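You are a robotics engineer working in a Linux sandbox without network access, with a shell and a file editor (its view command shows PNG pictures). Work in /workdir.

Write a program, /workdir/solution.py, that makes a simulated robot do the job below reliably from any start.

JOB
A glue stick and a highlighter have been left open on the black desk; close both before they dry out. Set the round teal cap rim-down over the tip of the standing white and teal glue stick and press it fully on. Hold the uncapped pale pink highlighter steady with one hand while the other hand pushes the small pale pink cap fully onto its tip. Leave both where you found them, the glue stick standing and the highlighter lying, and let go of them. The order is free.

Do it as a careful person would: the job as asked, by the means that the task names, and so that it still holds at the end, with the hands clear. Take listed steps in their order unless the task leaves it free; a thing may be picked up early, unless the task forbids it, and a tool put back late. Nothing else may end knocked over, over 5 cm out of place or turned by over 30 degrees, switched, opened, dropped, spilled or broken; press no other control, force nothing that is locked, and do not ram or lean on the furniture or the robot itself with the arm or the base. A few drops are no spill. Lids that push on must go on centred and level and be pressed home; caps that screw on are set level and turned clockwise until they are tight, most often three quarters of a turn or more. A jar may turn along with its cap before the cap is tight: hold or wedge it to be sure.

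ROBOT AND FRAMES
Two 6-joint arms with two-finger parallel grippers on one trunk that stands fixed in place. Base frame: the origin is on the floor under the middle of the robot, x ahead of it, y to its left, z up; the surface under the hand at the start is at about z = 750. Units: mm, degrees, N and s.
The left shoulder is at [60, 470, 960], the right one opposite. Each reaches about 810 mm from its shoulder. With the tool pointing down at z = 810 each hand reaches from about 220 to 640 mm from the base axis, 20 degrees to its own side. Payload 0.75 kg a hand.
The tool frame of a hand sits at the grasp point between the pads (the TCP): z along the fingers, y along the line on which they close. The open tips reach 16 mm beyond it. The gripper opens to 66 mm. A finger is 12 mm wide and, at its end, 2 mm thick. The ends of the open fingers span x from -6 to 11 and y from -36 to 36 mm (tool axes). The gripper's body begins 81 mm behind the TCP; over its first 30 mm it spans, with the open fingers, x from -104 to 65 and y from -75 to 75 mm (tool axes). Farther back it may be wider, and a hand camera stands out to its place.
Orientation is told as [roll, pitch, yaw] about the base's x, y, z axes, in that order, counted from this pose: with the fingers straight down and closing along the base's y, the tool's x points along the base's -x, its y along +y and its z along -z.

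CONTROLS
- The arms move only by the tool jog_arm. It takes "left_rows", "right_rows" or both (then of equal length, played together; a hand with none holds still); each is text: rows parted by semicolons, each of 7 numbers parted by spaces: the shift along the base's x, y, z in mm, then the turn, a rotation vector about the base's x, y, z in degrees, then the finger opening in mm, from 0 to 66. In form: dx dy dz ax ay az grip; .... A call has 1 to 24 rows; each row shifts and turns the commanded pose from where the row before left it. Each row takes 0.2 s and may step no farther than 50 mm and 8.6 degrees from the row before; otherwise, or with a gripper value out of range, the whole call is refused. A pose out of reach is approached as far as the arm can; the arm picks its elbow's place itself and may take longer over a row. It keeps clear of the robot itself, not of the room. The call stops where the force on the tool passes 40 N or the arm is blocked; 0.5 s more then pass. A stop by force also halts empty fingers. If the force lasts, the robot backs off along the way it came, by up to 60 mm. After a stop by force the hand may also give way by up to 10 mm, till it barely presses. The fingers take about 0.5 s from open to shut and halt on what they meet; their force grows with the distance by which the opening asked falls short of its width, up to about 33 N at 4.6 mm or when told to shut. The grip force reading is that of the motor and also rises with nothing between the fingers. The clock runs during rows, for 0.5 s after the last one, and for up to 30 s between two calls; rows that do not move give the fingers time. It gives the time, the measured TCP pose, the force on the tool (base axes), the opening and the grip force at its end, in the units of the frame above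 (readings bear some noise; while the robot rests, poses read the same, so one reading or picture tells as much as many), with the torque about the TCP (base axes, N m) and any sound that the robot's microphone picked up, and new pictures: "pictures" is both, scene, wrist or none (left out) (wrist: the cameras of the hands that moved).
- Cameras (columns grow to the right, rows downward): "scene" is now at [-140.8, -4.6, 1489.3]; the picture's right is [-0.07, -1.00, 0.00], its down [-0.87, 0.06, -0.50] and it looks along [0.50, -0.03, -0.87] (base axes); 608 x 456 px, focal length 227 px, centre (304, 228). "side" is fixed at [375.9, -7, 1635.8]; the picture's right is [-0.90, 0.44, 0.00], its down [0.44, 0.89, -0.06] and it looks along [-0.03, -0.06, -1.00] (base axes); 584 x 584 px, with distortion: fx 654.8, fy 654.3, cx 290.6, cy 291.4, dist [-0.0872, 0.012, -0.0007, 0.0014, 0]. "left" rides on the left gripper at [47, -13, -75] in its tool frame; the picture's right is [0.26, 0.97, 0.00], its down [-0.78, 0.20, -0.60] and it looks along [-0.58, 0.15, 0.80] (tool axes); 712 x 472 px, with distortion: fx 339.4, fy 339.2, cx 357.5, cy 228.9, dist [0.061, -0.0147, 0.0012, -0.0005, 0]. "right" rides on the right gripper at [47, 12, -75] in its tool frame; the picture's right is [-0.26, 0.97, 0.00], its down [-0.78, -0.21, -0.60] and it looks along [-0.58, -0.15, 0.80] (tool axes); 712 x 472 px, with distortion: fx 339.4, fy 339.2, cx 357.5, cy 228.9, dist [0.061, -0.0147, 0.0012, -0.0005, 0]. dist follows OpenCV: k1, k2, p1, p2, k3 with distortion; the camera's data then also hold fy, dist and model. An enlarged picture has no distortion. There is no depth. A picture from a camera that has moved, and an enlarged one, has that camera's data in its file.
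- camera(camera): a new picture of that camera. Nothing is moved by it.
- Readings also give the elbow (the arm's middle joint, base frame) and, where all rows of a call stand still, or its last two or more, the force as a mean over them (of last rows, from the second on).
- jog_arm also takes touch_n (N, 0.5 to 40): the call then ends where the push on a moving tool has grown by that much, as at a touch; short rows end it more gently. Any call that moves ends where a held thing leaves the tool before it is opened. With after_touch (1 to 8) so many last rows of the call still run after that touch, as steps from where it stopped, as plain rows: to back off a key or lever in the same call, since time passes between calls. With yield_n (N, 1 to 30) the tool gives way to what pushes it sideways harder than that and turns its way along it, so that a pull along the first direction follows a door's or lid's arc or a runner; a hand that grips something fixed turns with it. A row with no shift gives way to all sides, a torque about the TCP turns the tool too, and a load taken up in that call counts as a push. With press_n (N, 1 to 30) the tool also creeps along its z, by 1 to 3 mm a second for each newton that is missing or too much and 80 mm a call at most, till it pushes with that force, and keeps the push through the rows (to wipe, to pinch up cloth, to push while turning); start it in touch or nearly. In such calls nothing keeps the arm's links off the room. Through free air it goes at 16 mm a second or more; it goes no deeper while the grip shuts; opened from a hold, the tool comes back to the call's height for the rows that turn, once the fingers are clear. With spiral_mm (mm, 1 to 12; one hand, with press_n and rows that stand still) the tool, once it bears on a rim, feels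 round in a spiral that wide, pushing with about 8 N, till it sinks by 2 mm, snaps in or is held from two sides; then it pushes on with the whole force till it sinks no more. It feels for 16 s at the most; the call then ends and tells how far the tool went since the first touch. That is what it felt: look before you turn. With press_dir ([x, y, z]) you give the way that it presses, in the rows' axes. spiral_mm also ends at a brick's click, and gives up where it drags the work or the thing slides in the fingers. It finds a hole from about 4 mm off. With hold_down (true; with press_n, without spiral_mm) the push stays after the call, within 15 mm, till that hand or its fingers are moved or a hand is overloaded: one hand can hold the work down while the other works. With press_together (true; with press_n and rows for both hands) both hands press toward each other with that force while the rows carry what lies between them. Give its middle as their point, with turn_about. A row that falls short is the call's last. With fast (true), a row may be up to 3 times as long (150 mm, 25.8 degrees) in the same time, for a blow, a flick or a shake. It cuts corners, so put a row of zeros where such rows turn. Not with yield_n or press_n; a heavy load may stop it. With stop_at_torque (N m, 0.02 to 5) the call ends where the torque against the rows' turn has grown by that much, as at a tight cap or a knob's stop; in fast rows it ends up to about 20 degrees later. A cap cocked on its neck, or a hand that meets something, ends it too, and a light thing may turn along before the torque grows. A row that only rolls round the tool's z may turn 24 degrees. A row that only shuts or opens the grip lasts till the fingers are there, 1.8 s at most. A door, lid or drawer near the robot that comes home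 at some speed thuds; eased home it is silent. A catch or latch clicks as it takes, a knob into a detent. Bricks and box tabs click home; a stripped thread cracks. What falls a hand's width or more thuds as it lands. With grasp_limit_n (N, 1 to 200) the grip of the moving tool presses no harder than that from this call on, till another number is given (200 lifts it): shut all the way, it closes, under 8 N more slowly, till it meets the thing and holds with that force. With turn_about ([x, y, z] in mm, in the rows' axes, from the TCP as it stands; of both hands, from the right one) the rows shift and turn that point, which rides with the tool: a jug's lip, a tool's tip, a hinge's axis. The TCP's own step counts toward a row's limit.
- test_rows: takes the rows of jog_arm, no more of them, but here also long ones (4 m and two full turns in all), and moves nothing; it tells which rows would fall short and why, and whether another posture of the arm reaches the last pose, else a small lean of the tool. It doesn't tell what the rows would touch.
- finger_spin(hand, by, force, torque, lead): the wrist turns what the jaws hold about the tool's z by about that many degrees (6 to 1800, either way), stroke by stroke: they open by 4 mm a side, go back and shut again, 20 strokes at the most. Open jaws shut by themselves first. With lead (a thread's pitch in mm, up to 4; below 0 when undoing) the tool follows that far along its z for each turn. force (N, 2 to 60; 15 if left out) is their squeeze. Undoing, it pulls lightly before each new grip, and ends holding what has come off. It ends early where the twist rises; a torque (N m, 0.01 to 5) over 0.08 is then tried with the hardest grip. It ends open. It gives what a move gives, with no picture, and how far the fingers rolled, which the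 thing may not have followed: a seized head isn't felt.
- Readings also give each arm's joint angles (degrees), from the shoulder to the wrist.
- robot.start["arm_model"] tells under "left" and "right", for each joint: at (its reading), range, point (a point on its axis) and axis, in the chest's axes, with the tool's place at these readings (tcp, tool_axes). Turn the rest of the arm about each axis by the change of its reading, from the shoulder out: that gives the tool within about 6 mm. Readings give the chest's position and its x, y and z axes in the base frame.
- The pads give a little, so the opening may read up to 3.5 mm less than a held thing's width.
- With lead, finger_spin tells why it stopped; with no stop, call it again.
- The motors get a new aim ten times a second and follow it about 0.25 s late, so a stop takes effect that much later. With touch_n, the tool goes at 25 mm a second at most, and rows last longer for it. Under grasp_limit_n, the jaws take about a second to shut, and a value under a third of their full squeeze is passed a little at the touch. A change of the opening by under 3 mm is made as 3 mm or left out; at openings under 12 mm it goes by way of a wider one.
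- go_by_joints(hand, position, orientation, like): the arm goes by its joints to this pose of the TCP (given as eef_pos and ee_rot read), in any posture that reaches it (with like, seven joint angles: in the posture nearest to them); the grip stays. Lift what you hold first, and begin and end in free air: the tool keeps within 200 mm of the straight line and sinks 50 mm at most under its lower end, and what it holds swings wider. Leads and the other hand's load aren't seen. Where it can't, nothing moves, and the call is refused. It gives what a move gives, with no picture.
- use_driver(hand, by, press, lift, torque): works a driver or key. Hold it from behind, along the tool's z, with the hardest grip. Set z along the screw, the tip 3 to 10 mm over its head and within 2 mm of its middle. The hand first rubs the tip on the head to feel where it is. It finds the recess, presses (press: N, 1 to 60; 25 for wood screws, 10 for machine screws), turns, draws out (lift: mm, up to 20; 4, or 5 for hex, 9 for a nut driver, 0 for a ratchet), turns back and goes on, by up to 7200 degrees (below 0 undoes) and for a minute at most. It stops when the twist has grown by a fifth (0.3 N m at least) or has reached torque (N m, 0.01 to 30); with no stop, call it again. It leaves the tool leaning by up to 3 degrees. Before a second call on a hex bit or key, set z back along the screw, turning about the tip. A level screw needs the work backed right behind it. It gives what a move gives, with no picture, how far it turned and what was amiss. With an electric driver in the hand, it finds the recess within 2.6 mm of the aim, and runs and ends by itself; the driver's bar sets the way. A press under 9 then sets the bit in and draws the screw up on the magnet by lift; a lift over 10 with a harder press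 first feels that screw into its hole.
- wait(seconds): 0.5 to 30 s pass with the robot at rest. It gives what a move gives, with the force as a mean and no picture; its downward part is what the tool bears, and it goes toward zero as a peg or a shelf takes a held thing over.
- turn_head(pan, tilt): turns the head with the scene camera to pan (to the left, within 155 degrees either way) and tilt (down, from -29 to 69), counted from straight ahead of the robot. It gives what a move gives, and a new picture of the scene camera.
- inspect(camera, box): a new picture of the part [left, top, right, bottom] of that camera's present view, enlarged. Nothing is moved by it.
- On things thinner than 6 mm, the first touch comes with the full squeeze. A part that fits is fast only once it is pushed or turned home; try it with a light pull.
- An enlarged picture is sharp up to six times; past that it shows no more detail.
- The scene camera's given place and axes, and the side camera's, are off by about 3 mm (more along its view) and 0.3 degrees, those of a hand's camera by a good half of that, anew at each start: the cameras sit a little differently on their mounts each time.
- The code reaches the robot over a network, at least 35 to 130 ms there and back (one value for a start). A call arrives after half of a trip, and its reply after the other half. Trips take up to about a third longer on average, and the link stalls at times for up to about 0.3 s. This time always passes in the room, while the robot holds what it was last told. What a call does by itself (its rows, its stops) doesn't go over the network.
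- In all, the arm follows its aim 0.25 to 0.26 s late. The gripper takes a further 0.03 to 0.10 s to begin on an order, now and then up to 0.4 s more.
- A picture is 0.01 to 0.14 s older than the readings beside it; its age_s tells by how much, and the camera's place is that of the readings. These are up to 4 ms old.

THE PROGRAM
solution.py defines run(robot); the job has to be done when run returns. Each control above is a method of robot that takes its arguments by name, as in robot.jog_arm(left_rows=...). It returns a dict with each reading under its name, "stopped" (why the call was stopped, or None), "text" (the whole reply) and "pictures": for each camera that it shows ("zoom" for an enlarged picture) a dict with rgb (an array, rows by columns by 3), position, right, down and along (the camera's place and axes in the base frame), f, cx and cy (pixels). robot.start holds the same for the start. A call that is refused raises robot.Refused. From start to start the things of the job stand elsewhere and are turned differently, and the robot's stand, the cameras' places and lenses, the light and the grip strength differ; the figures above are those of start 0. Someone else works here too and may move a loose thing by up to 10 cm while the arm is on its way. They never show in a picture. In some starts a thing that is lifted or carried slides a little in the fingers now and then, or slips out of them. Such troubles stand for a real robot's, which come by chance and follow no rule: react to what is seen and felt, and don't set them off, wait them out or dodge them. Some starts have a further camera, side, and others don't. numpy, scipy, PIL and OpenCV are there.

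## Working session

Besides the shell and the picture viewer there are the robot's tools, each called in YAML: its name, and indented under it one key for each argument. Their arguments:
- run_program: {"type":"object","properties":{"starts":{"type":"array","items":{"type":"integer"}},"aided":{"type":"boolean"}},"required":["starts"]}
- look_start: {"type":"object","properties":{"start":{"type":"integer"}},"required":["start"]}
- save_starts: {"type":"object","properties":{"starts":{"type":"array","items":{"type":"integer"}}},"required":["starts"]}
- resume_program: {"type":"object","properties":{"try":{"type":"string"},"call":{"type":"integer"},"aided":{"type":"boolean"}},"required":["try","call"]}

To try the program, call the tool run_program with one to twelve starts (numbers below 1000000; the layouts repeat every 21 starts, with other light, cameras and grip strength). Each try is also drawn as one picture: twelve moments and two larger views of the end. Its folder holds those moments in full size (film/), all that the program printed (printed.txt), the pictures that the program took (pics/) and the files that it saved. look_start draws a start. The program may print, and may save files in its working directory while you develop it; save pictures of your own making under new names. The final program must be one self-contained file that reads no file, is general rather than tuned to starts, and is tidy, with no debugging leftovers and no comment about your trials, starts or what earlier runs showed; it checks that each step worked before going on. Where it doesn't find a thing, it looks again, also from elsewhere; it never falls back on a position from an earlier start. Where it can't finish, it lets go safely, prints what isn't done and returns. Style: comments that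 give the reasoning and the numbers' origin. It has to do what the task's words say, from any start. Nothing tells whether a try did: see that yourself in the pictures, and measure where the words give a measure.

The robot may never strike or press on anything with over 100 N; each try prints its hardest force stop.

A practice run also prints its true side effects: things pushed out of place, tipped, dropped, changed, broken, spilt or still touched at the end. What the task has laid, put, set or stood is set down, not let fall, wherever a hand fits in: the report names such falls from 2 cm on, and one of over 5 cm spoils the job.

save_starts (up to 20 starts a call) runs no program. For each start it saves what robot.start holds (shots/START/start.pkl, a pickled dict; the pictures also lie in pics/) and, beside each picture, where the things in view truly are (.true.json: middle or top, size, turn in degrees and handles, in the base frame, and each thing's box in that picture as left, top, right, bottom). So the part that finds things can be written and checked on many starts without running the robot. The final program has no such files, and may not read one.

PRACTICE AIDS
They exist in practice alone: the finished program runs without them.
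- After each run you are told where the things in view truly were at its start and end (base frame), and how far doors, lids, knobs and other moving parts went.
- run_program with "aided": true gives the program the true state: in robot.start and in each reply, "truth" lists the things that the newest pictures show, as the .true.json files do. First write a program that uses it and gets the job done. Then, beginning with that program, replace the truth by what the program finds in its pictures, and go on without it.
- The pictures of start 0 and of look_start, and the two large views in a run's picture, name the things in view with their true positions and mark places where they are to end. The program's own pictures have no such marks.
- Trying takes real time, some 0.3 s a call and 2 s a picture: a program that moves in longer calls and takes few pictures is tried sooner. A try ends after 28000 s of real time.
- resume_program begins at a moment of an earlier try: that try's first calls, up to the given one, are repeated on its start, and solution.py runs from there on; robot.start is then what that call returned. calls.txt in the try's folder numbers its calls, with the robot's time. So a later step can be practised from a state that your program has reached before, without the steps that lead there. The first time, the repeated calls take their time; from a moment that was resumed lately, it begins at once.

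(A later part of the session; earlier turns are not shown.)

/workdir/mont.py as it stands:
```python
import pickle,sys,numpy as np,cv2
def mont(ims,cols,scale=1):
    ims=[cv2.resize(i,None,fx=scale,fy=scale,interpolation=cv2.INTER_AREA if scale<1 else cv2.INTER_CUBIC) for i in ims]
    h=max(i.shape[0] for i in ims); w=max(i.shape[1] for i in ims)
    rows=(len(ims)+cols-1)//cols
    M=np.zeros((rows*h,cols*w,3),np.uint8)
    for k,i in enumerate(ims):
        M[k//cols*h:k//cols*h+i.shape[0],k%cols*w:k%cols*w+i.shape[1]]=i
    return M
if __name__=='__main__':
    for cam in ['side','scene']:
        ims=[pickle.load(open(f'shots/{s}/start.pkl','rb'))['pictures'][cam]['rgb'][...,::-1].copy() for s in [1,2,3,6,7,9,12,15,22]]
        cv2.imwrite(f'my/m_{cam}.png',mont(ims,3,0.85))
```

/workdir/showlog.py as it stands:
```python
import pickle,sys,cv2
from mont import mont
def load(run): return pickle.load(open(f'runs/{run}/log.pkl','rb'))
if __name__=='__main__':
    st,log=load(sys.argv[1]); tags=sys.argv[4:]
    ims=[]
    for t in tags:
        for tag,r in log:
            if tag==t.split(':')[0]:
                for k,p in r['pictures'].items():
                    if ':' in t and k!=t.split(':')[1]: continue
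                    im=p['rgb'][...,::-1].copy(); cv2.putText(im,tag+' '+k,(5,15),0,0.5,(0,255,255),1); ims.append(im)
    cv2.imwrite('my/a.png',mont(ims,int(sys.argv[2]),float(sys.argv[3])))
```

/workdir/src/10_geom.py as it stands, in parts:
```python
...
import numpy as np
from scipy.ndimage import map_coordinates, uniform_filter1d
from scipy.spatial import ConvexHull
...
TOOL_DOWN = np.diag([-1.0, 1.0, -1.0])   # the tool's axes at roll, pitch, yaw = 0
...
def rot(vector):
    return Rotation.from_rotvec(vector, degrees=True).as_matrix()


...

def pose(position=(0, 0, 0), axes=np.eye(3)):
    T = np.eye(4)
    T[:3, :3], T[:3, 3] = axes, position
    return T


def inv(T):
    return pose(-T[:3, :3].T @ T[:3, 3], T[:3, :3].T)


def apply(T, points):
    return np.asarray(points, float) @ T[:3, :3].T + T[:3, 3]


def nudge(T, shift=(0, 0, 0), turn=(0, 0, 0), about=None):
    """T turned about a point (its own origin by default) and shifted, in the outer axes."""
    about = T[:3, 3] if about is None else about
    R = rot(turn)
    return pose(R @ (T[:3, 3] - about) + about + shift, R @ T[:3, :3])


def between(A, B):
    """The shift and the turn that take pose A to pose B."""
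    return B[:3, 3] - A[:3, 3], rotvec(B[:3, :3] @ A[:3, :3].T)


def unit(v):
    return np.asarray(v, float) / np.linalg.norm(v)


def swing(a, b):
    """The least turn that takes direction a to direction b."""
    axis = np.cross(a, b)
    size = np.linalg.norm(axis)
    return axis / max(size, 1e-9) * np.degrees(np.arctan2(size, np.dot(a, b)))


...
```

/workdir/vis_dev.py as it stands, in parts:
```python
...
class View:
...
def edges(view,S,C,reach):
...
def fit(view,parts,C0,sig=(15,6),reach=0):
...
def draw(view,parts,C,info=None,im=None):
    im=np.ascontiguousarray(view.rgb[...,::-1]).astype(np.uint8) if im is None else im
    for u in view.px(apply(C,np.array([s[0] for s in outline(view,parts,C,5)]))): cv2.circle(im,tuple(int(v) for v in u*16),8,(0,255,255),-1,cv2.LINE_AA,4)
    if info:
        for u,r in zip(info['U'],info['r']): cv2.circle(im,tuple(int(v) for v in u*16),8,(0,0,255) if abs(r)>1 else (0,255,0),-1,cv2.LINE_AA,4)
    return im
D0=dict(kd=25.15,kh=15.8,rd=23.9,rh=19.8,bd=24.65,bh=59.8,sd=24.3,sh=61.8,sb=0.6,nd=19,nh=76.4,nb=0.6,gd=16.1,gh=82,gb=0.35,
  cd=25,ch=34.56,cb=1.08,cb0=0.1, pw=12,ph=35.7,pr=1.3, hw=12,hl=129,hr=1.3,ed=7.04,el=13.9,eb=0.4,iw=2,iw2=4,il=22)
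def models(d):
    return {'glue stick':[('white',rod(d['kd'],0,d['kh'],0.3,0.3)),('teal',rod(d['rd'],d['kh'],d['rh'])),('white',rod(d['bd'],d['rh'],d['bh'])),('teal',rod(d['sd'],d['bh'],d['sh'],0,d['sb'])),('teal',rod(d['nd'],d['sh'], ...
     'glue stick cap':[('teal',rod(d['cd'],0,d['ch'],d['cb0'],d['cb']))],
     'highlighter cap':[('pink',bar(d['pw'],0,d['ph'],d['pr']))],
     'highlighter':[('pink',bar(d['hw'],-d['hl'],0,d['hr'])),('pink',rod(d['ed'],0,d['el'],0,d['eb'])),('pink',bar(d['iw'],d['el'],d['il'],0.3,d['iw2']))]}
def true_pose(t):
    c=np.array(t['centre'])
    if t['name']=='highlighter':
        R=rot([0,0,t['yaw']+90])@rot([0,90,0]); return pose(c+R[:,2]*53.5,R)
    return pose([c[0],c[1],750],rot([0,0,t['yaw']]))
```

```bash
cd /workdir; cat > t4.py <<'E'
from vis_dev import *
from showlog import load
from mont import mont
st,log=load('007_start2'); T={t['name']:t for t in st['truth']}; M=models(D0); n='highlighter'; W0=true_pose(T[n]); ims=[]
for tag,r in [x for x in log if 'read' in x[1]][9:13]:
    v=View(r['pictures']['zoom']); C,info=fit(v,M[n],inv(v.T)@W0,reach=int(v.f*.2)); ims.append(draw(v,M[n],C,info))
cv2.imwrite('my/a.png',mont(ims,2))
E
python3 t4.py
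```

```text
(no output)
```

View /workdir/my/a.png

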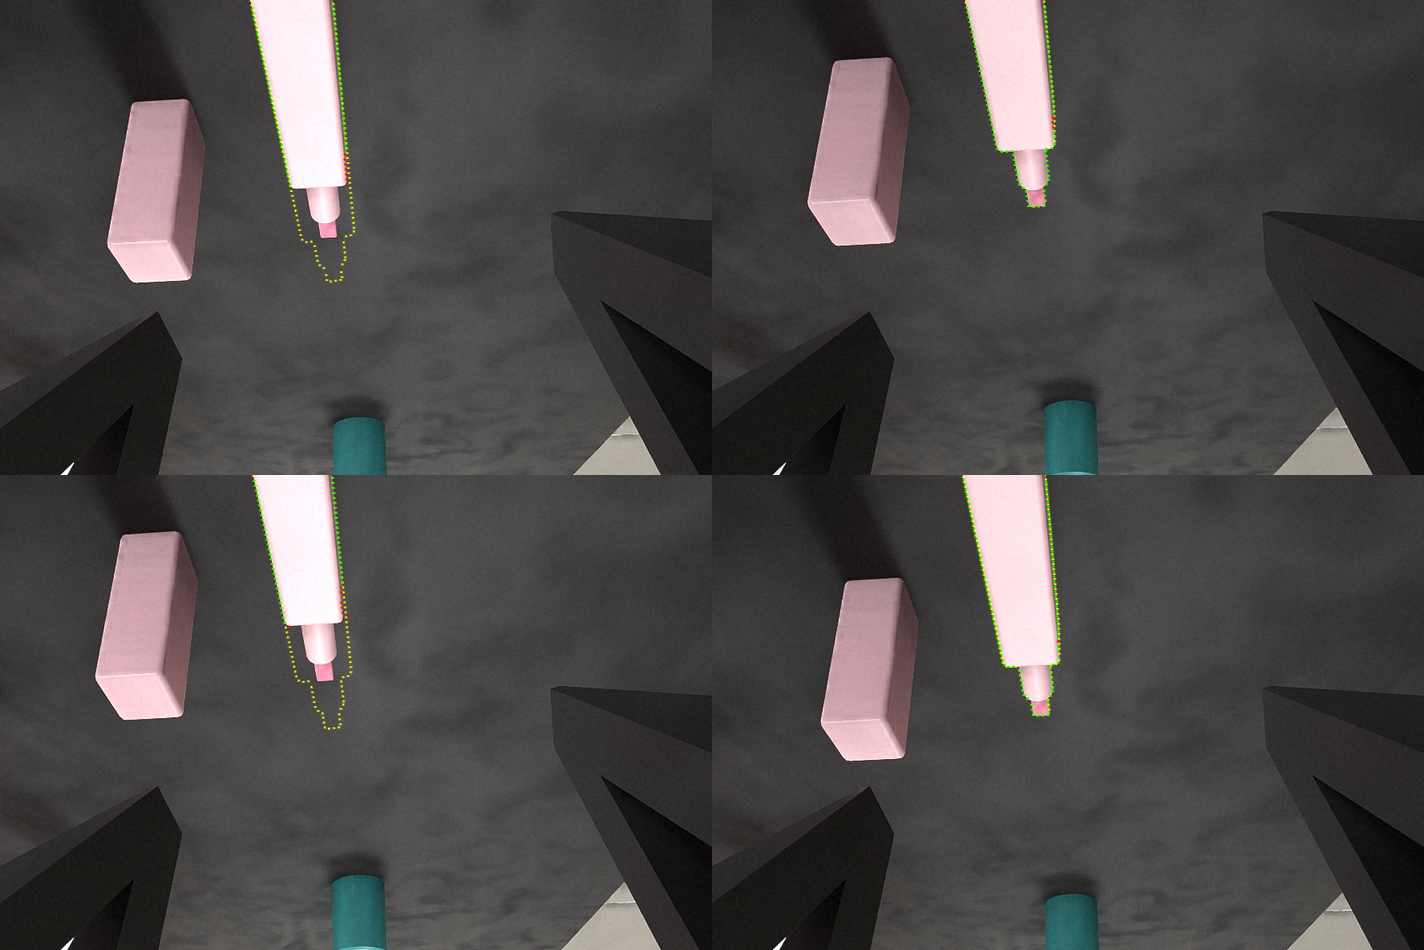

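```bash
cd /workdir; cat > t5.py <<'E'
import json,pickle,numpy as np,cv2
np.set_printoptions(precision=2,suppress=True,linewidth=170)
rows={}
for s in range(40):
    st=pickle.load(open(f'shots/{s}/start.pkl','rb'))
    for cam in ['side','scene','right','left']:
        im=st['pictures'][cam]['rgb'].astype(float); T={t['name']:t for t in json.load(open(f'shots/{s}/pics/000_{cam}.true.json'))['things'] if 'box' in t}
        for n in ('highlighter','glue stick cap'):
            if n not in T: continue
            b=T[n]['box']; P=im[b[1]:b[3],b[0]:b[2]].reshape(-1,3)
            if len(P)<50: continue
            if n=='highlighter':
                L=P.sum(1); d=np.median(P[L<=np.percentile(L,50)],0); p=np.median(P[L>=np.percentile(L,92)],0)
                if p[0]<1.5*d[0]: continue
                rows.setdefault(cam,[]).append(np.r_[d,p,d[0]/d[1],d[2]/d[1],p[0]/p[1],p[2]/p[1],p[0]/p[1]/(d[0]/d[1]),p[0]/d[0]])
            else:
                k=P[:,1]-P[:,0]; p=np.median(P[k>=np.percentile(k,60)],0); rows.setdefault('teal'+cam,[]).append(np.r_[p,p[0]/p[1],p[2]/p[1]])
for k,v in rows.items():
    print(k,len(v)); print(np.percentile(np.array(v),[0,10,50,90,100],axis=0))
E
python3 t5.py
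```

```text
side 40
[[ 23.    23.    22.   165.   138.   140.     1.     0.9    1.11   0.95   0.84   1.94]
 [ 28.9   27.    26.   193.2  155.8  155.9    1.03   0.93   1.19   0.97   1.04   5.61]
 [ 35.75  33.    33.   222.5  181.   181.     1.08   1.     1.23   1.02   1.14   6.32]
 [ 43.    41.    42.   247.3  205.4  210.3    1.14   1.07   1.27   1.07   1.19   6.94]
 [107.    76.5   71.   255.   226.   225.     1.43   1.11   1.31   1.08   1.22   7.52]]
tealside 39
[[ 55.    84.    88.     0.5    0.9 ]
 [ 64.6  120.2  116.2    0.51   0.93]
 [ 83.   145.   140.     0.56   0.98]
 [101.2  168.2  168.2    0.66   1.04]
 [140.   200.   185.     0.73   1.06]]
scene 40
[[ 13.    11.    12.   119.    97.   100.     1.     0.8    1.11   0.94   0.97   6.05]
 [ 19.9   17.    16.   160.85 130.   130.9    1.04   0.89   1.16   0.97   1.04   6.7 ]
 [ 26.    22.    22.   199.5  160.5  163.     1.14   1.     1.23   1.01   1.08   7.45]
 [ 34.2   31.2   30.3  241.   199.7  204.05   1.2    1.09   1.27   1.05   1.14   8.53]
 [ 42.    38.    42.   255.   230.   234.     1.27   1.23   1.33   1.14   1.16   9.18]]
tealscene 39
[[ 41.5   72.    66.     0.48   0.9 ]
 [ 50.4   93.4   89.9    0.51   0.93]
 [ 63.5  113.5  110.     0.56   0.98]
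 [ 79.9  141.8  142.7    0.61   1.03]
 [ 93.   166.   168.     0.65   1.13]]
right 10
[[ 32.    30.    28.   192.   157.   147.     1.     0.87   1.08   0.93   0.98   4.72]
 [ 32.9   30.9   29.8  192.9  157.   157.8    1.05   0.9    1.16   0.94   1.05   4.79]
 [ 36.5   33.5   33.5  223.5  177.5  174.5    1.09   0.96   1.24   1.     1.16   5.78]
 [ 50.4   45.4   46.3  255.   209.   215.85   1.12   1.05   1.31   1.05   1.19   6.26]
 [ 54.    49.    49.   255.   236.   241.5    1.16   1.06   1.32   1.08   1.21   6.26]]
tealleft 39
[[ 16.    40.    36.     0.4    0.9 ]
 [ 56.6  116.6  108.6    0.46   0.93]
 [ 66.   136.   132.     0.48   0.97]
 [ 77.   156.6  155.2    0.53   1.03]
 [ 87.   178.   168.     0.58   1.05]]
tealright 18
[[ 10.    32.5   33.     0.31   0.94]
 [ 12.4   36.35  37.05   0.31   0.95]
 [ 22.5   60.5   62.     0.38   1.02]
 [125.35 159.7  150.8    0.78   1.09]
 [142.   174.   183.     0.82   1.11]]
```

```bash
cd /workdir; cat > src/20_vision.py <<'E'


# ---------------------------------------------------------------- the shapes of the four things

def rod(width, z0, z1, bevel0=0.0, bevel1=0.0):
    """Corners of a bevelled cylinder along z."""
    a = np.linspace(0, 2 * np.pi, 72, endpoint=False)
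    r = width / 2
    rings = [(r - bevel0, z0), (r, z0 + bevel0), (r, z1 - bevel1), (r - bevel1, z1)]
    return np.vstack([np.c_[k * np.cos(a), k * np.sin(a), np.full(len(a), z)] for k, z in rings])


def bar(wx, wy, z0, z1, radius):
    """Corners of a box along z with rounded edges."""
    ball = np.array([unit(v) for v in itertools.product(range(4), repeat=3) if max(v) == 3])
    corner = ball * radius + np.array([wx, wy, z1 - z0]) / 2 - radius
    return np.vstack([corner * s for s in itertools.product((-1, 1), repeat=3)]) + [0, 0, (z0 + z1) / 2]


def box(xs, ys, zs):
    return np.array(list(itertools.product(xs, ys, zs)), float)


class Shape:
    """Convex, coloured parts stacked along z."""

    def __init__(self, parts, is_round):
        self.parts, self.is_round = parts, is_round
        corners = np.vstack([v for _, v in parts])
        self.z0, self.z1 = corners[:, 2].min(), corners[:, 2].max()
        self.radius = corners[:, 1].max()
        self.middle = np.array([0, 0, (self.z0 + self.z1) / 2])
        self.bounds = box((-self.radius, self.radius), (-self.radius, self.radius), (self.z0, self.z1))


# Sizes in mm, measured on the parts. Each has z toward its closed end or tip. The origin is a
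# cap's rim, the glue stick's foot, and the highlighter's shoulder, where its cap comes to sit.
STICK_SHOULDER = 61.8
STICK_BODY = [("white", rod(25.15, 0, 15.8, 0.3, 0.3)), ("teal", rod(23.9, 15.8, 19.8)),
              ("white", rod(24.65, 19.8, 59.8)), ("teal", rod(24.3, 59.8, STICK_SHOULDER, 0, 0.6))]
STICK = Shape(STICK_BODY + [("teal", rod(19.0, STICK_SHOULDER, 76.4, 0, 0.6)),
                            ("white", rod(16.1, 76.4, 82.0, 0, 0.35))], True)
TEAL_CAP = Shape([("teal", rod(25.0, 0, 34.6, 0.1, 1.1))], True)
PEN_BODY = [("pink", bar(12, 12, -129, 0, 1.3))]
PEN = Shape(PEN_BODY + [("pink", rod(7.0, 0, 13.9, 0, 0.4)), ("pink", bar(2, 4, 13.9, 22, 0.3))], False)
PINK_CAP = Shape([("pink", bar(12, 12, 0, 35.7, 1.3))], False)


# ---------------------------------------------------------------- fitting a shape to a picture

def ramp(x, low, high):
    return np.clip((x - low) / (high - low), 0, 1)


class View:
    """An enlarged picture (these have no distortion) and how teal, pink or white each pixel is."""

    def __init__(self, picture):
        self.rgb = picture["rgb"].astype(np.float32)
        self.size = np.array(self.rgb.shape[1::-1])
        self.f = picture["f"]
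        self.centre = np.array([picture["cx"], picture["cy"]]) - 0.5
        self.T = camera_pose(picture)
        smooth = cv2.GaussianBlur(self.rgb, (0, 0), 0.8)
        r, g, b = smooth.transpose(2, 0, 1)
        self.light = smooth.min(2)
        self.dark = max(10.0, min(80.0, np.percentile(self.light, 30)))   # the desk's level
        teal = ramp((np.minimum(g, b) - r) / (np.maximum(g, b) + 15), 0.08, 0.2)
        # Beige has red over green too, but also green over blue; lit pink may burn out to white.
        pink = np.maximum(ramp(r - g - 0.6 * np.maximum(g - b, 0), 7, 17), ramp(r, 240, 250))
        white = ramp(self.light, 1.2 * self.dark + 8, 1.7 * self.dark + 20) * (1 - teal)
        self.colour = {"teal": teal, "pink": pink, "white": white}

    def pixels(self, points):
        return points[..., :2] / points[..., 2:] * self.f + self.centre

    def ray(self, pixel):
        return unit(np.r_[(pixel - self.centre) / self.f, 1])


def camera_pose(picture):
    axes = np.array([picture["right"], picture["down"], picture["along"]]).T
    return pose(picture["position"], Rotation.from_matrix(axes).as_matrix())


def hidden(points, solids):
    """Which points (camera frame) lie in or behind one of these convex solids (lists of planes)."""
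    out = np.zeros(len(points), bool)
    for planes in solids:
        rate = points @ planes[:, :3].T
        t = -planes[:, 3] / np.where(abs(rate) < 1e-9, 1e-9, rate)
        enter = np.where(rate < 0, t, 0).max(1)
        leave = np.where(rate >= 0, t, 1).min(1)
        out |= np.maximum(enter, 0) < np.minimum(leave, 1)
    return out


class Outline:
    """Points, `step` pixels apart, where a shape at pose C (camera frame) shows an edge."""

    def __init__(self, view, shape, C, solids, step):
        hulls = []
        for _, corners in shape.parts:
            # A long part may pass beside the lens: cut it off 20 mm in front of it.
            corners = corners.copy()
            short = np.clip(20 - apply(C, corners)[:, 2], 0, None)
            corners[:, 2] += short / (C[2, 2] if abs(C[2, 2]) > 0.05 else 1)
            u = view.pixels(apply(C, corners))
            ring = cv2.convexHull(u.astype(np.float32), returnPoints=False)[:, 0]
            ring = np.r_[ring, ring[0]]
            edge = np.diff(u[ring], axis=0)
            length = np.linalg.norm(edge, axis=1) + 1e-9
            hulls.append((corners[ring], u[ring], np.c_[edge[:, 1], -edge[:, 0]] / length[:, None], length))

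        def depth(k, at):
            _, u, normal, length = hulls[k]
            return ((u[:-1] * normal).sum(1) - at @ normal.T)[:, length > 1e-3].min(1)

        # Of stacked parts, the one nearer to the lens along the axis hides the other.
        eye = inv(C)[2, 3]
        away = [max(v[:, 2].min() - eye, eye - v[:, 2].max(), 0) for _, v in shape.parts]
        found = []
        for k, (colour, _) in enumerate(shape.parts):
            corners, _, normal, length = hulls[k]
            run = np.r_[0, np.cumsum(length)]
            t = np.arange(step / 2, min(run[-1], 20000), step)
            i = np.searchsorted(run, t) - 1
            z = apply(C, corners)[:, 2]
            w = (t - run[i]) / length[i]
            w = (w * z[i] / (w * z[i] + (1 - w) * z[i + 1]))[:, None]
            X, n = corners[i] * (1 - w) + corners[i + 1] * w, normal[i]
            at = view.pixels(apply(C, X))
            keep = ((at > -view.size / 3) & (at < view.size * 4 / 3)).all(1) & ~hidden(apply(C, X), solids)
            beyond = np.full(len(at), "", "U5")
            for j in sorted(set(range(len(hulls))) - {k}, key=lambda j: -away[j]):
                if away[j] < away[k]:
                    keep &= (depth(j, at) < -1.5) & (depth(j, at + 3 * n) < 0)
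                else:
                    beyond[depth(j, at + 2 * n) > 0] = shape.parts[j][0]
            keep &= beyond != colour
            # Teal is the surest colour, so an edge between white and teal counts as the teal's.
            flip = beyond == "teal"
            found.append((X[keep], np.where(flip[:, None], -n, n)[keep], np.where(flip, "teal", colour)[keep]))
        self.points, self.normals, self.colours = (np.concatenate(v) for v in zip(*found))


def find_edges(view, line, C, reach):
    """For each outline point the nearest good edge along its normal: pixel, in view, found."""
    n, rows = line.normals, np.arange(len(line.points))
    at = view.pixels(apply(C, line.points))
    s = np.arange(-reach - 7, reach + 8.0)
    across = np.c_[-n[:, 1], n[:, 0]][:, None, None] * np.array([-1.5, 0, 1.5])[:, None]
    grid = (at[:, None] + s[:, None] * n[:, None])[:, :, None] + across
    in_view = ((grid >= 0) & (grid <= view.size - 1)).all((1, 2, 3))

    def profile(image):
        return map_coordinates(image, [grid[..., 1], grid[..., 0]], order=1).mean(2)

    own = np.zeros(grid.shape[:2])
    for colour in set(line.colours):
        own += profile(view.colour[colour]) * (line.colours == colour)[:, None]
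    # Gloss greys a part's very edge, so its colour only vouches for an edge; the slope places it.
    inner = np.max([np.roll(own, k, 1) for k in range(2, 7)], 0)
    outer = np.mean([np.roll(own, -k, 1) for k in range(2, 5)], 0)
    rgb = np.stack([profile(view.rgb[..., c]) for c in range(3)], -1)
    step = np.roll(rgb, 1, 1) - np.roll(rgb, -1, 1)
    slope = np.linalg.norm(step, axis=2)
    peak = (slope >= np.roll(slope, 1, 1)) & (slope >= np.roll(slope, -1, 1)) & (abs(s) <= reach)
    score = peak * slope / (slope + 25) * inner * (1 - 0.75 * outer)
    best = np.maximum(np.argmax(score * np.exp(-0.5 * (s / (1.2 * reach)) ** 2), 1), 2)
    near = best[:, None] + np.arange(-2, 3)
    weight = (step[rows[:, None], near] * step[rows, best][:, None]).sum(-1)
    weight = np.clip(weight - 0.4 * weight[:, 2:3], 0, None)
    offset = (weight * s[near]).sum(1) / (weight.sum(1) + 1e-9)
    return at + offset[:, None] * n, in_view, in_view & (score[rows, best] > 0.1)


class Fit:
    """A shape's pose C in the camera frame, its covariance, and the share of its outline found."""

    def __init__(self, C, cov=None, share=0.0, count=0):
        self.C, self.cov, self.share, self.count = C, cov, share, count


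def refine(view, shape, C, solids, guess, trust, reaches):
    """Robust least squares on the edges within these reaches (mm), held to a guess by `trust`."""
    for mm in reaches:
        distance = apply(C, shape.middle)[2]
        if distance < 25:
            return Fit(C)
        reach = int(np.clip(mm * view.f / distance, 3, 60))
        line = Outline(view, shape, C, solids, np.clip(view.f / distance * 0.6, 2, 5))
        if len(line.points) < 12:
            return Fit(C)
        at, in_view, found = find_edges(view, line, C, reach)
        if found.sum() < 12:
            return Fit(C)
        X, n, at = line.points[found], line.normals[found], at[found]
        scale = max(0.7, reach / 3)
        for _ in range(5):
            P = apply(C, X)
            miss = ((view.pixels(P) - at) * n).sum(1)
            pull = np.c_[n, -(n * P[:, :2]).sum(1) / P[:, 2]] * view.f / P[:, 2:]
            J = np.c_[pull, np.radians(np.cross(P - C[:3, 3], pull))]
            # Neighbouring points share their errors, so each counts as twice the scale off.
            w = 1 / (1 + (miss / scale) ** 2) ** 2 / (2 * scale) ** 2
            known = J.T @ (J * w[:, None])
            d = -np.linalg.solve(known + trust, J.T @ (w * miss) + trust @ np.r_[between(guess, C)])
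            C = nudge(C, d[:3], d[3:])
    cov = np.linalg.inv(known + 1e-4 * np.eye(6))
    if shape.is_round:
        cov[3:, 3:] += 1e4 * np.outer(C[:3, 2], C[:3, 2])
    return Fit(C, cov, (1 / (1 + (miss / 1.3) ** 2)).sum() / in_view.sum(), int(in_view.sum()))


def slide(view, shape, C, solids, reach, spins):
    """The pose, shifted by up to `reach` pixels and spun in the picture, whose outline fits best."""
    middle = apply(C, shape.middle)
    gap = max(1.5, 1.5 * view.f / max(middle[2], 50))
    steps = np.arange(-reach, reach + 1, max(1, gap / 1.2, reach / 40))
    shifts = np.stack(np.meshgrid(steps, steps), -1).reshape(-1, 2)
    soft = {c: cv2.GaussianBlur(view.colour[c], (0, 0), gap / 1.5) for c, _ in shape.parts}
    best, best_pose = 0, C
    for spin in spins:
        B = nudge(C, turn=unit(middle) * spin, about=middle)
        line = Outline(view, shape, B, solids, max(3, 1.5 * gap))
        if not len(line.points):
            continue
        at = view.pixels(apply(B, line.points))
        total = np.zeros(len(shifts))
        for colour in set(line.colours):
            mine = line.colours == colour
            inner, outer = (map_coordinates(soft[colour], (at[mine] + k * gap * line.normals[mine]
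                                                           + shifts[:, None]).T[::-1], order=0, cval=np.nan)
                            for k in (-1, 1))
            # A point without an edge costs, or a bar would slide along to bring more of it in view.
            total += np.nansum(inner - outer - 0.3, 0)
        if total.max() > best:
            anchor = np.clip(at, 0, view.size).mean(0)
            turn = swing(view.ray(anchor), view.ray(anchor + shifts[np.argmax(total)]))
            best, best_pose = total.max(), pose(axes=rot(turn)) @ B
    return best_pose


def locate(view, shape, guess, solids=(), reach=0.0, mm=15.0, degrees=6.0):
    """Fits a shape that lies within `reach` pixels, and about mm and degrees, of a guess."""
    trust = np.diag(1 / np.repeat([mm, degrees], 3) ** 2.0)
    fine = (1.5, 1, 0.6, 0.4, 0.4)
    fits = [refine(view, shape, guess, solids, guess, trust, fine)]
    if reach and fits[0].share < 0.9:
        C = slide(view, shape, guess, solids, reach, (0, -degrees, degrees, -2 * degrees, 2 * degrees))
        fits.append(refine(view, shape, C, solids, C, trust, (4, 4, 2.5) + fine))
    best = max(fits, key=lambda fit: fit.share)
    if not shape.is_round and 0.3 < best.share < 0.95:
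        # A square bar rolled a little either way has nearly the same outline: try both.
        for roll in (-10, 10):
            C = nudge(best.C, turn=best.C[:3, 2] * roll)
            fits.append(refine(view, shape, C, solids, best.C, trust, fine))
    return max(fits, key=lambda fit: fit.share)
E
sed -i 's/, uniform_filter1d//' src/10_geom.py
cat > devlib.py <<'E'
import glob,pickle,sys,time
for _f in sorted(glob.glob('/workdir/src/*.py')): exec(compile(open(_f).read(),_f,'exec'))
from showlog import load
from mont import mont
np.set_printoptions(precision=2,suppress=True,linewidth=170)
SH={'glue stick':STICK,'glue stick cap':TEAL_CAP,'highlighter':PEN,'highlighter cap':PINK_CAP}
def true_pose(t):
    c=np.array(t['centre'])
    if t['name']=='highlighter':
        R=rot([0,0,t['yaw']+90])@rot([0,90,0]); return pose(c+R[:,2]*53.5,R)
    return pose([c[0],c[1],750],rot([0,0,t['yaw']]))
def draw(view,shape,C,solids=(),im=None,col=(0,255,255)):
    im=np.ascontiguousarray(view.rgb[...,::-1]).astype(np.uint8) if im is None else im
    try:
        l=Outline(view,shape,C,solids,5)
        at,iv,ok=find_edges(view,l,C,3)
    except Exception: return im
    for u,a,o in zip(view.pixels(apply(C,l.points)),at,ok):
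        cv2.circle(im,tuple(int(v) for v in u*16),12,(0,255,0) if o and np.linalg.norm(u-a)<1.2 else (0,0,255),-1,cv2.LINE_AA,4)
    return im
E
cat > t3.py <<'E'
from devlib import *
st,log=load(sys.argv[1]); T={t['name']:t for t in st['truth']}; Q=rot([0,0,-45])
for tag,r in log:
    if 'read' not in r: continue
    v=View(r['pictures']['zoom']); o=[]
    for n in ('highlighter','highlighter cap'):
        W0=true_pose(T[n]); f=locate(v,SH[n],inv(v.T)@W0,reach=int(v.f*.2))
        rd=r['read']; A=pose(rd['right_eef_pos'],Rotation.from_euler('xyz',rd['right_ee_rot'],degrees=True).as_matrix()@TOOL_DOWN)
        B=W0@inv(f.C)@inv(v.T)@A; d,w=between(A,B); o+=[Q@d,Q@w,'%.2f'%f.share]
    print('%5s'%tag,Q@(A[:3,3]-W0[:3,3]),*o)
E
time python3 t3.py 007_start2
```

```text
   t0 [-15.2   20.72  75.2 ] [ 4.66  3.68 -2.06] [-6.26 -0.37  8.19] 0.99 [ 5.69  2.54 -3.3 ] [-5.95  0.11  8.21] 0.98
  t20 [-19.66  19.52  54.5 ] [ 4.39 11.69 -2.26] [-5.93 -0.33  9.29] 0.99 [ 5.23 11.17 -2.67] [-6.09  0.14  9.15] 0.98
  t35 [-19.94  19.52  55.9 ] [ 8.64 17.19 -4.97] [-1.96 -1.05  9.65] 0.93 [ 5.07 20.08 -1.98] [-5.77  0.54  9.53] 0.91
  t20 [-19.66  21.21  69.9 ] [ 4.13 11.48 -1.41] [-5.53 -0.38  9.13] 0.95 [ 5.55 11.43 -2.81] [-6.28 -0.1   9.12] 0.98
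   t0 [-19.45  21.99  69.  ] [ 4.94  3.3  -2.98] [-5.64 -0.66  8.35] 0.99 [ 5.98  2.75 -3.44] [-5.82  0.15  8.28] 0.98
  t20 [-19.87  20.15  54.7 ] [ 4.22 11.26 -2.03] [-5.52 -0.43  9.29] 0.96 [ 5.39 10.8  -2.55] [-5.9   0.32  9.42] 0.96
  t30 [-19.66  20.08  55.6 ] [ 3.78 17.58 -2.35] [-5.85 -0.67  9.69] 0.94 [ 4.92 17.18 -2.3 ] [-6.02  0.24  9.37] 0.89
 wait [-21.28  20.29  57.  ] [ 3.45 18.   -1.87] [-6.5  -0.51  9.68] 0.94 [ 4.97 17.   -2.14] [-6.02  0.23  9.39] 0.90
  u+1 [-19.52  20.36  58.1 ] [ 4.12 17.76 -2.39] [-6.21 -0.58  9.63] 0.96 [ 5.13 17.04 -2.33] [-6.04  0.19  9.36] 0.93
  u+1 [-13.01  20.93  63.8 ] [ 3.72 18.25 -2.21] [-6.56 -0.51  9.51] 0.96 [ 4.89 17.11 -2.5 ] [-6.11  0.19  9.45] 0.98
  u+1 [-7.78 21.5  68.4 ] [ 3.75 18.04 -2.14] [-6.64 -0.48  9.44] 0.96 [ -7.21 -10.38  22.45] [-5.59 -7.85 -4.62] 0.54
  u-1 [-7.64 21.5  68.5 ] [ 3.85 18.01 -2.07] [-6.6  -0.54  9.44] 0.95 [ -3.88 -11.8   19.15] [-5.36 -8.63 -4.61] 0.56
  u-1 [-13.29  20.93  63.5 ] [ 4.11 17.53 -2.2 ] [-6.15 -0.59  9.55] 0.95 [ 5.19 16.91 -2.36] [-6.17  0.16  9.33] 0.98
  u-1 [-17.82  20.51  59.9 ] [ 3.96 17.61 -2.15] [-6.19 -0.55  9.63] 0.95 [ 5.04 16.9  -2.22] [-6.06  0.18  9.4 ] 0.97
  u-1 [-23.76  20.36  55.8 ] [ 3.39 18.12 -2.05] [-6.62 -0.44  9.67] 0.94 [ 4.81 16.92 -2.25] [-5.92  0.27  9.57] 0.87
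  v+1 [-24.04  23.33  56.  ] [ 4.   17.62 -2.25] [-6.08 -0.51  9.69] 0.97 [ 5.07 16.92 -2.16] [-5.89  0.27  9.39] 0.85
  v+1 [-24.32  27.58  56.3 ] [ 4.28 17.31 -2.59] [-5.94 -0.64  9.73] 0.97 [ 5.48 16.54 -2.23] [-5.73  0.47  9.51] 0.82
  v+1 [-24.47  31.11  56.5 ] [ 4.37 17.72 -2.48] [-5.77 -0.76  9.77] 0.98 [ 5.7  17.02 -1.9 ] [-5.6   0.51  9.4 ] 0.78
  v-1 [-24.54  29.91  56.5 ] [ 4.65 17.46 -2.58] [-5.67 -0.77  9.76] 0.97 [ 5.63 16.75 -2.  ] [-5.63  0.52  9.7 ] 0.79
  v-1 [-24.4   26.09  56.4 ] [ 4.14 17.76 -2.4 ] [-6.04 -0.64  9.72] 0.97 [ 5.29 17.01 -2.12] [-5.83  0.34  9.47] 0.83
  v-1 [-24.32  21.64  56.3 ] [ 3.82 17.86 -2.25] [-6.3  -0.45  9.7 ] 0.97 [ 5.08 16.87 -2.29] [-5.88  0.37  9.62] 0.86
  v-1 [-23.41  17.75  56.5 ] [ 3.58 17.66 -1.94] [-5.55 -0.39  9.64] 0.98 [ 4.41 17.71 -2.27] [-6.2  -0.08  9.22] 0.89
  z+1 [-24.11  17.32  59.9 ] [ 3.87 17.46 -2.31] [-5.73 -0.46  9.6 ] 0.98 [ 4.8  17.11 -2.48] [-6.09  0.19  9.7 ] 0.98
  z+1 [-24.25  17.04  65.9 ] [ 3.96 16.97 -2.2 ] [-5.75 -0.44  9.52] 0.99 [ 4.59 16.85 -2.34] [-6.24  0.02  9.53] 0.98
  z+1 [-25.74  17.11  70.5 ] [ 4.13 16.76 -2.37] [-6.09 -0.39  9.5 ] 0.99 [ 4.85 16.42 -2.61] [-6.3  -0.02  9.4 ] 0.98
  z-1 [-24.61  17.39  71.3 ] [ 4.06 16.78 -2.13] [-5.99 -0.47  9.46] 0.99 [ 4.75 16.51 -2.29] [-6.3  -0.01  9.5 ] 0.98
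  z-1 [-21.85  17.32  72.7 ] [ 3.78 17.23 -1.91] [-6.07 -0.34  9.42] 0.99 [ 4.7  16.82 -2.39] [-6.31  0.07  9.5 ] 0.98
  z-1 [-19.23  17.54  73.6 ] [ 3.62 17.64 -1.4 ] [-5.96 -0.3   9.36] 0.99 [ 4.73 17.31 -2.15] [-6.3   0.06  9.4 ] 0.98
  z-1 [-18.88  17.75  68.4 ] [ 3.56 17.73 -1.95] [-5.67 -0.4   9.46] 0.98 [ 4.66 17.63 -2.44] [-6.22  0.12  9.42] 0.98
real	0m7.068s
user	0m7.011s
sys	0m0.138s
```

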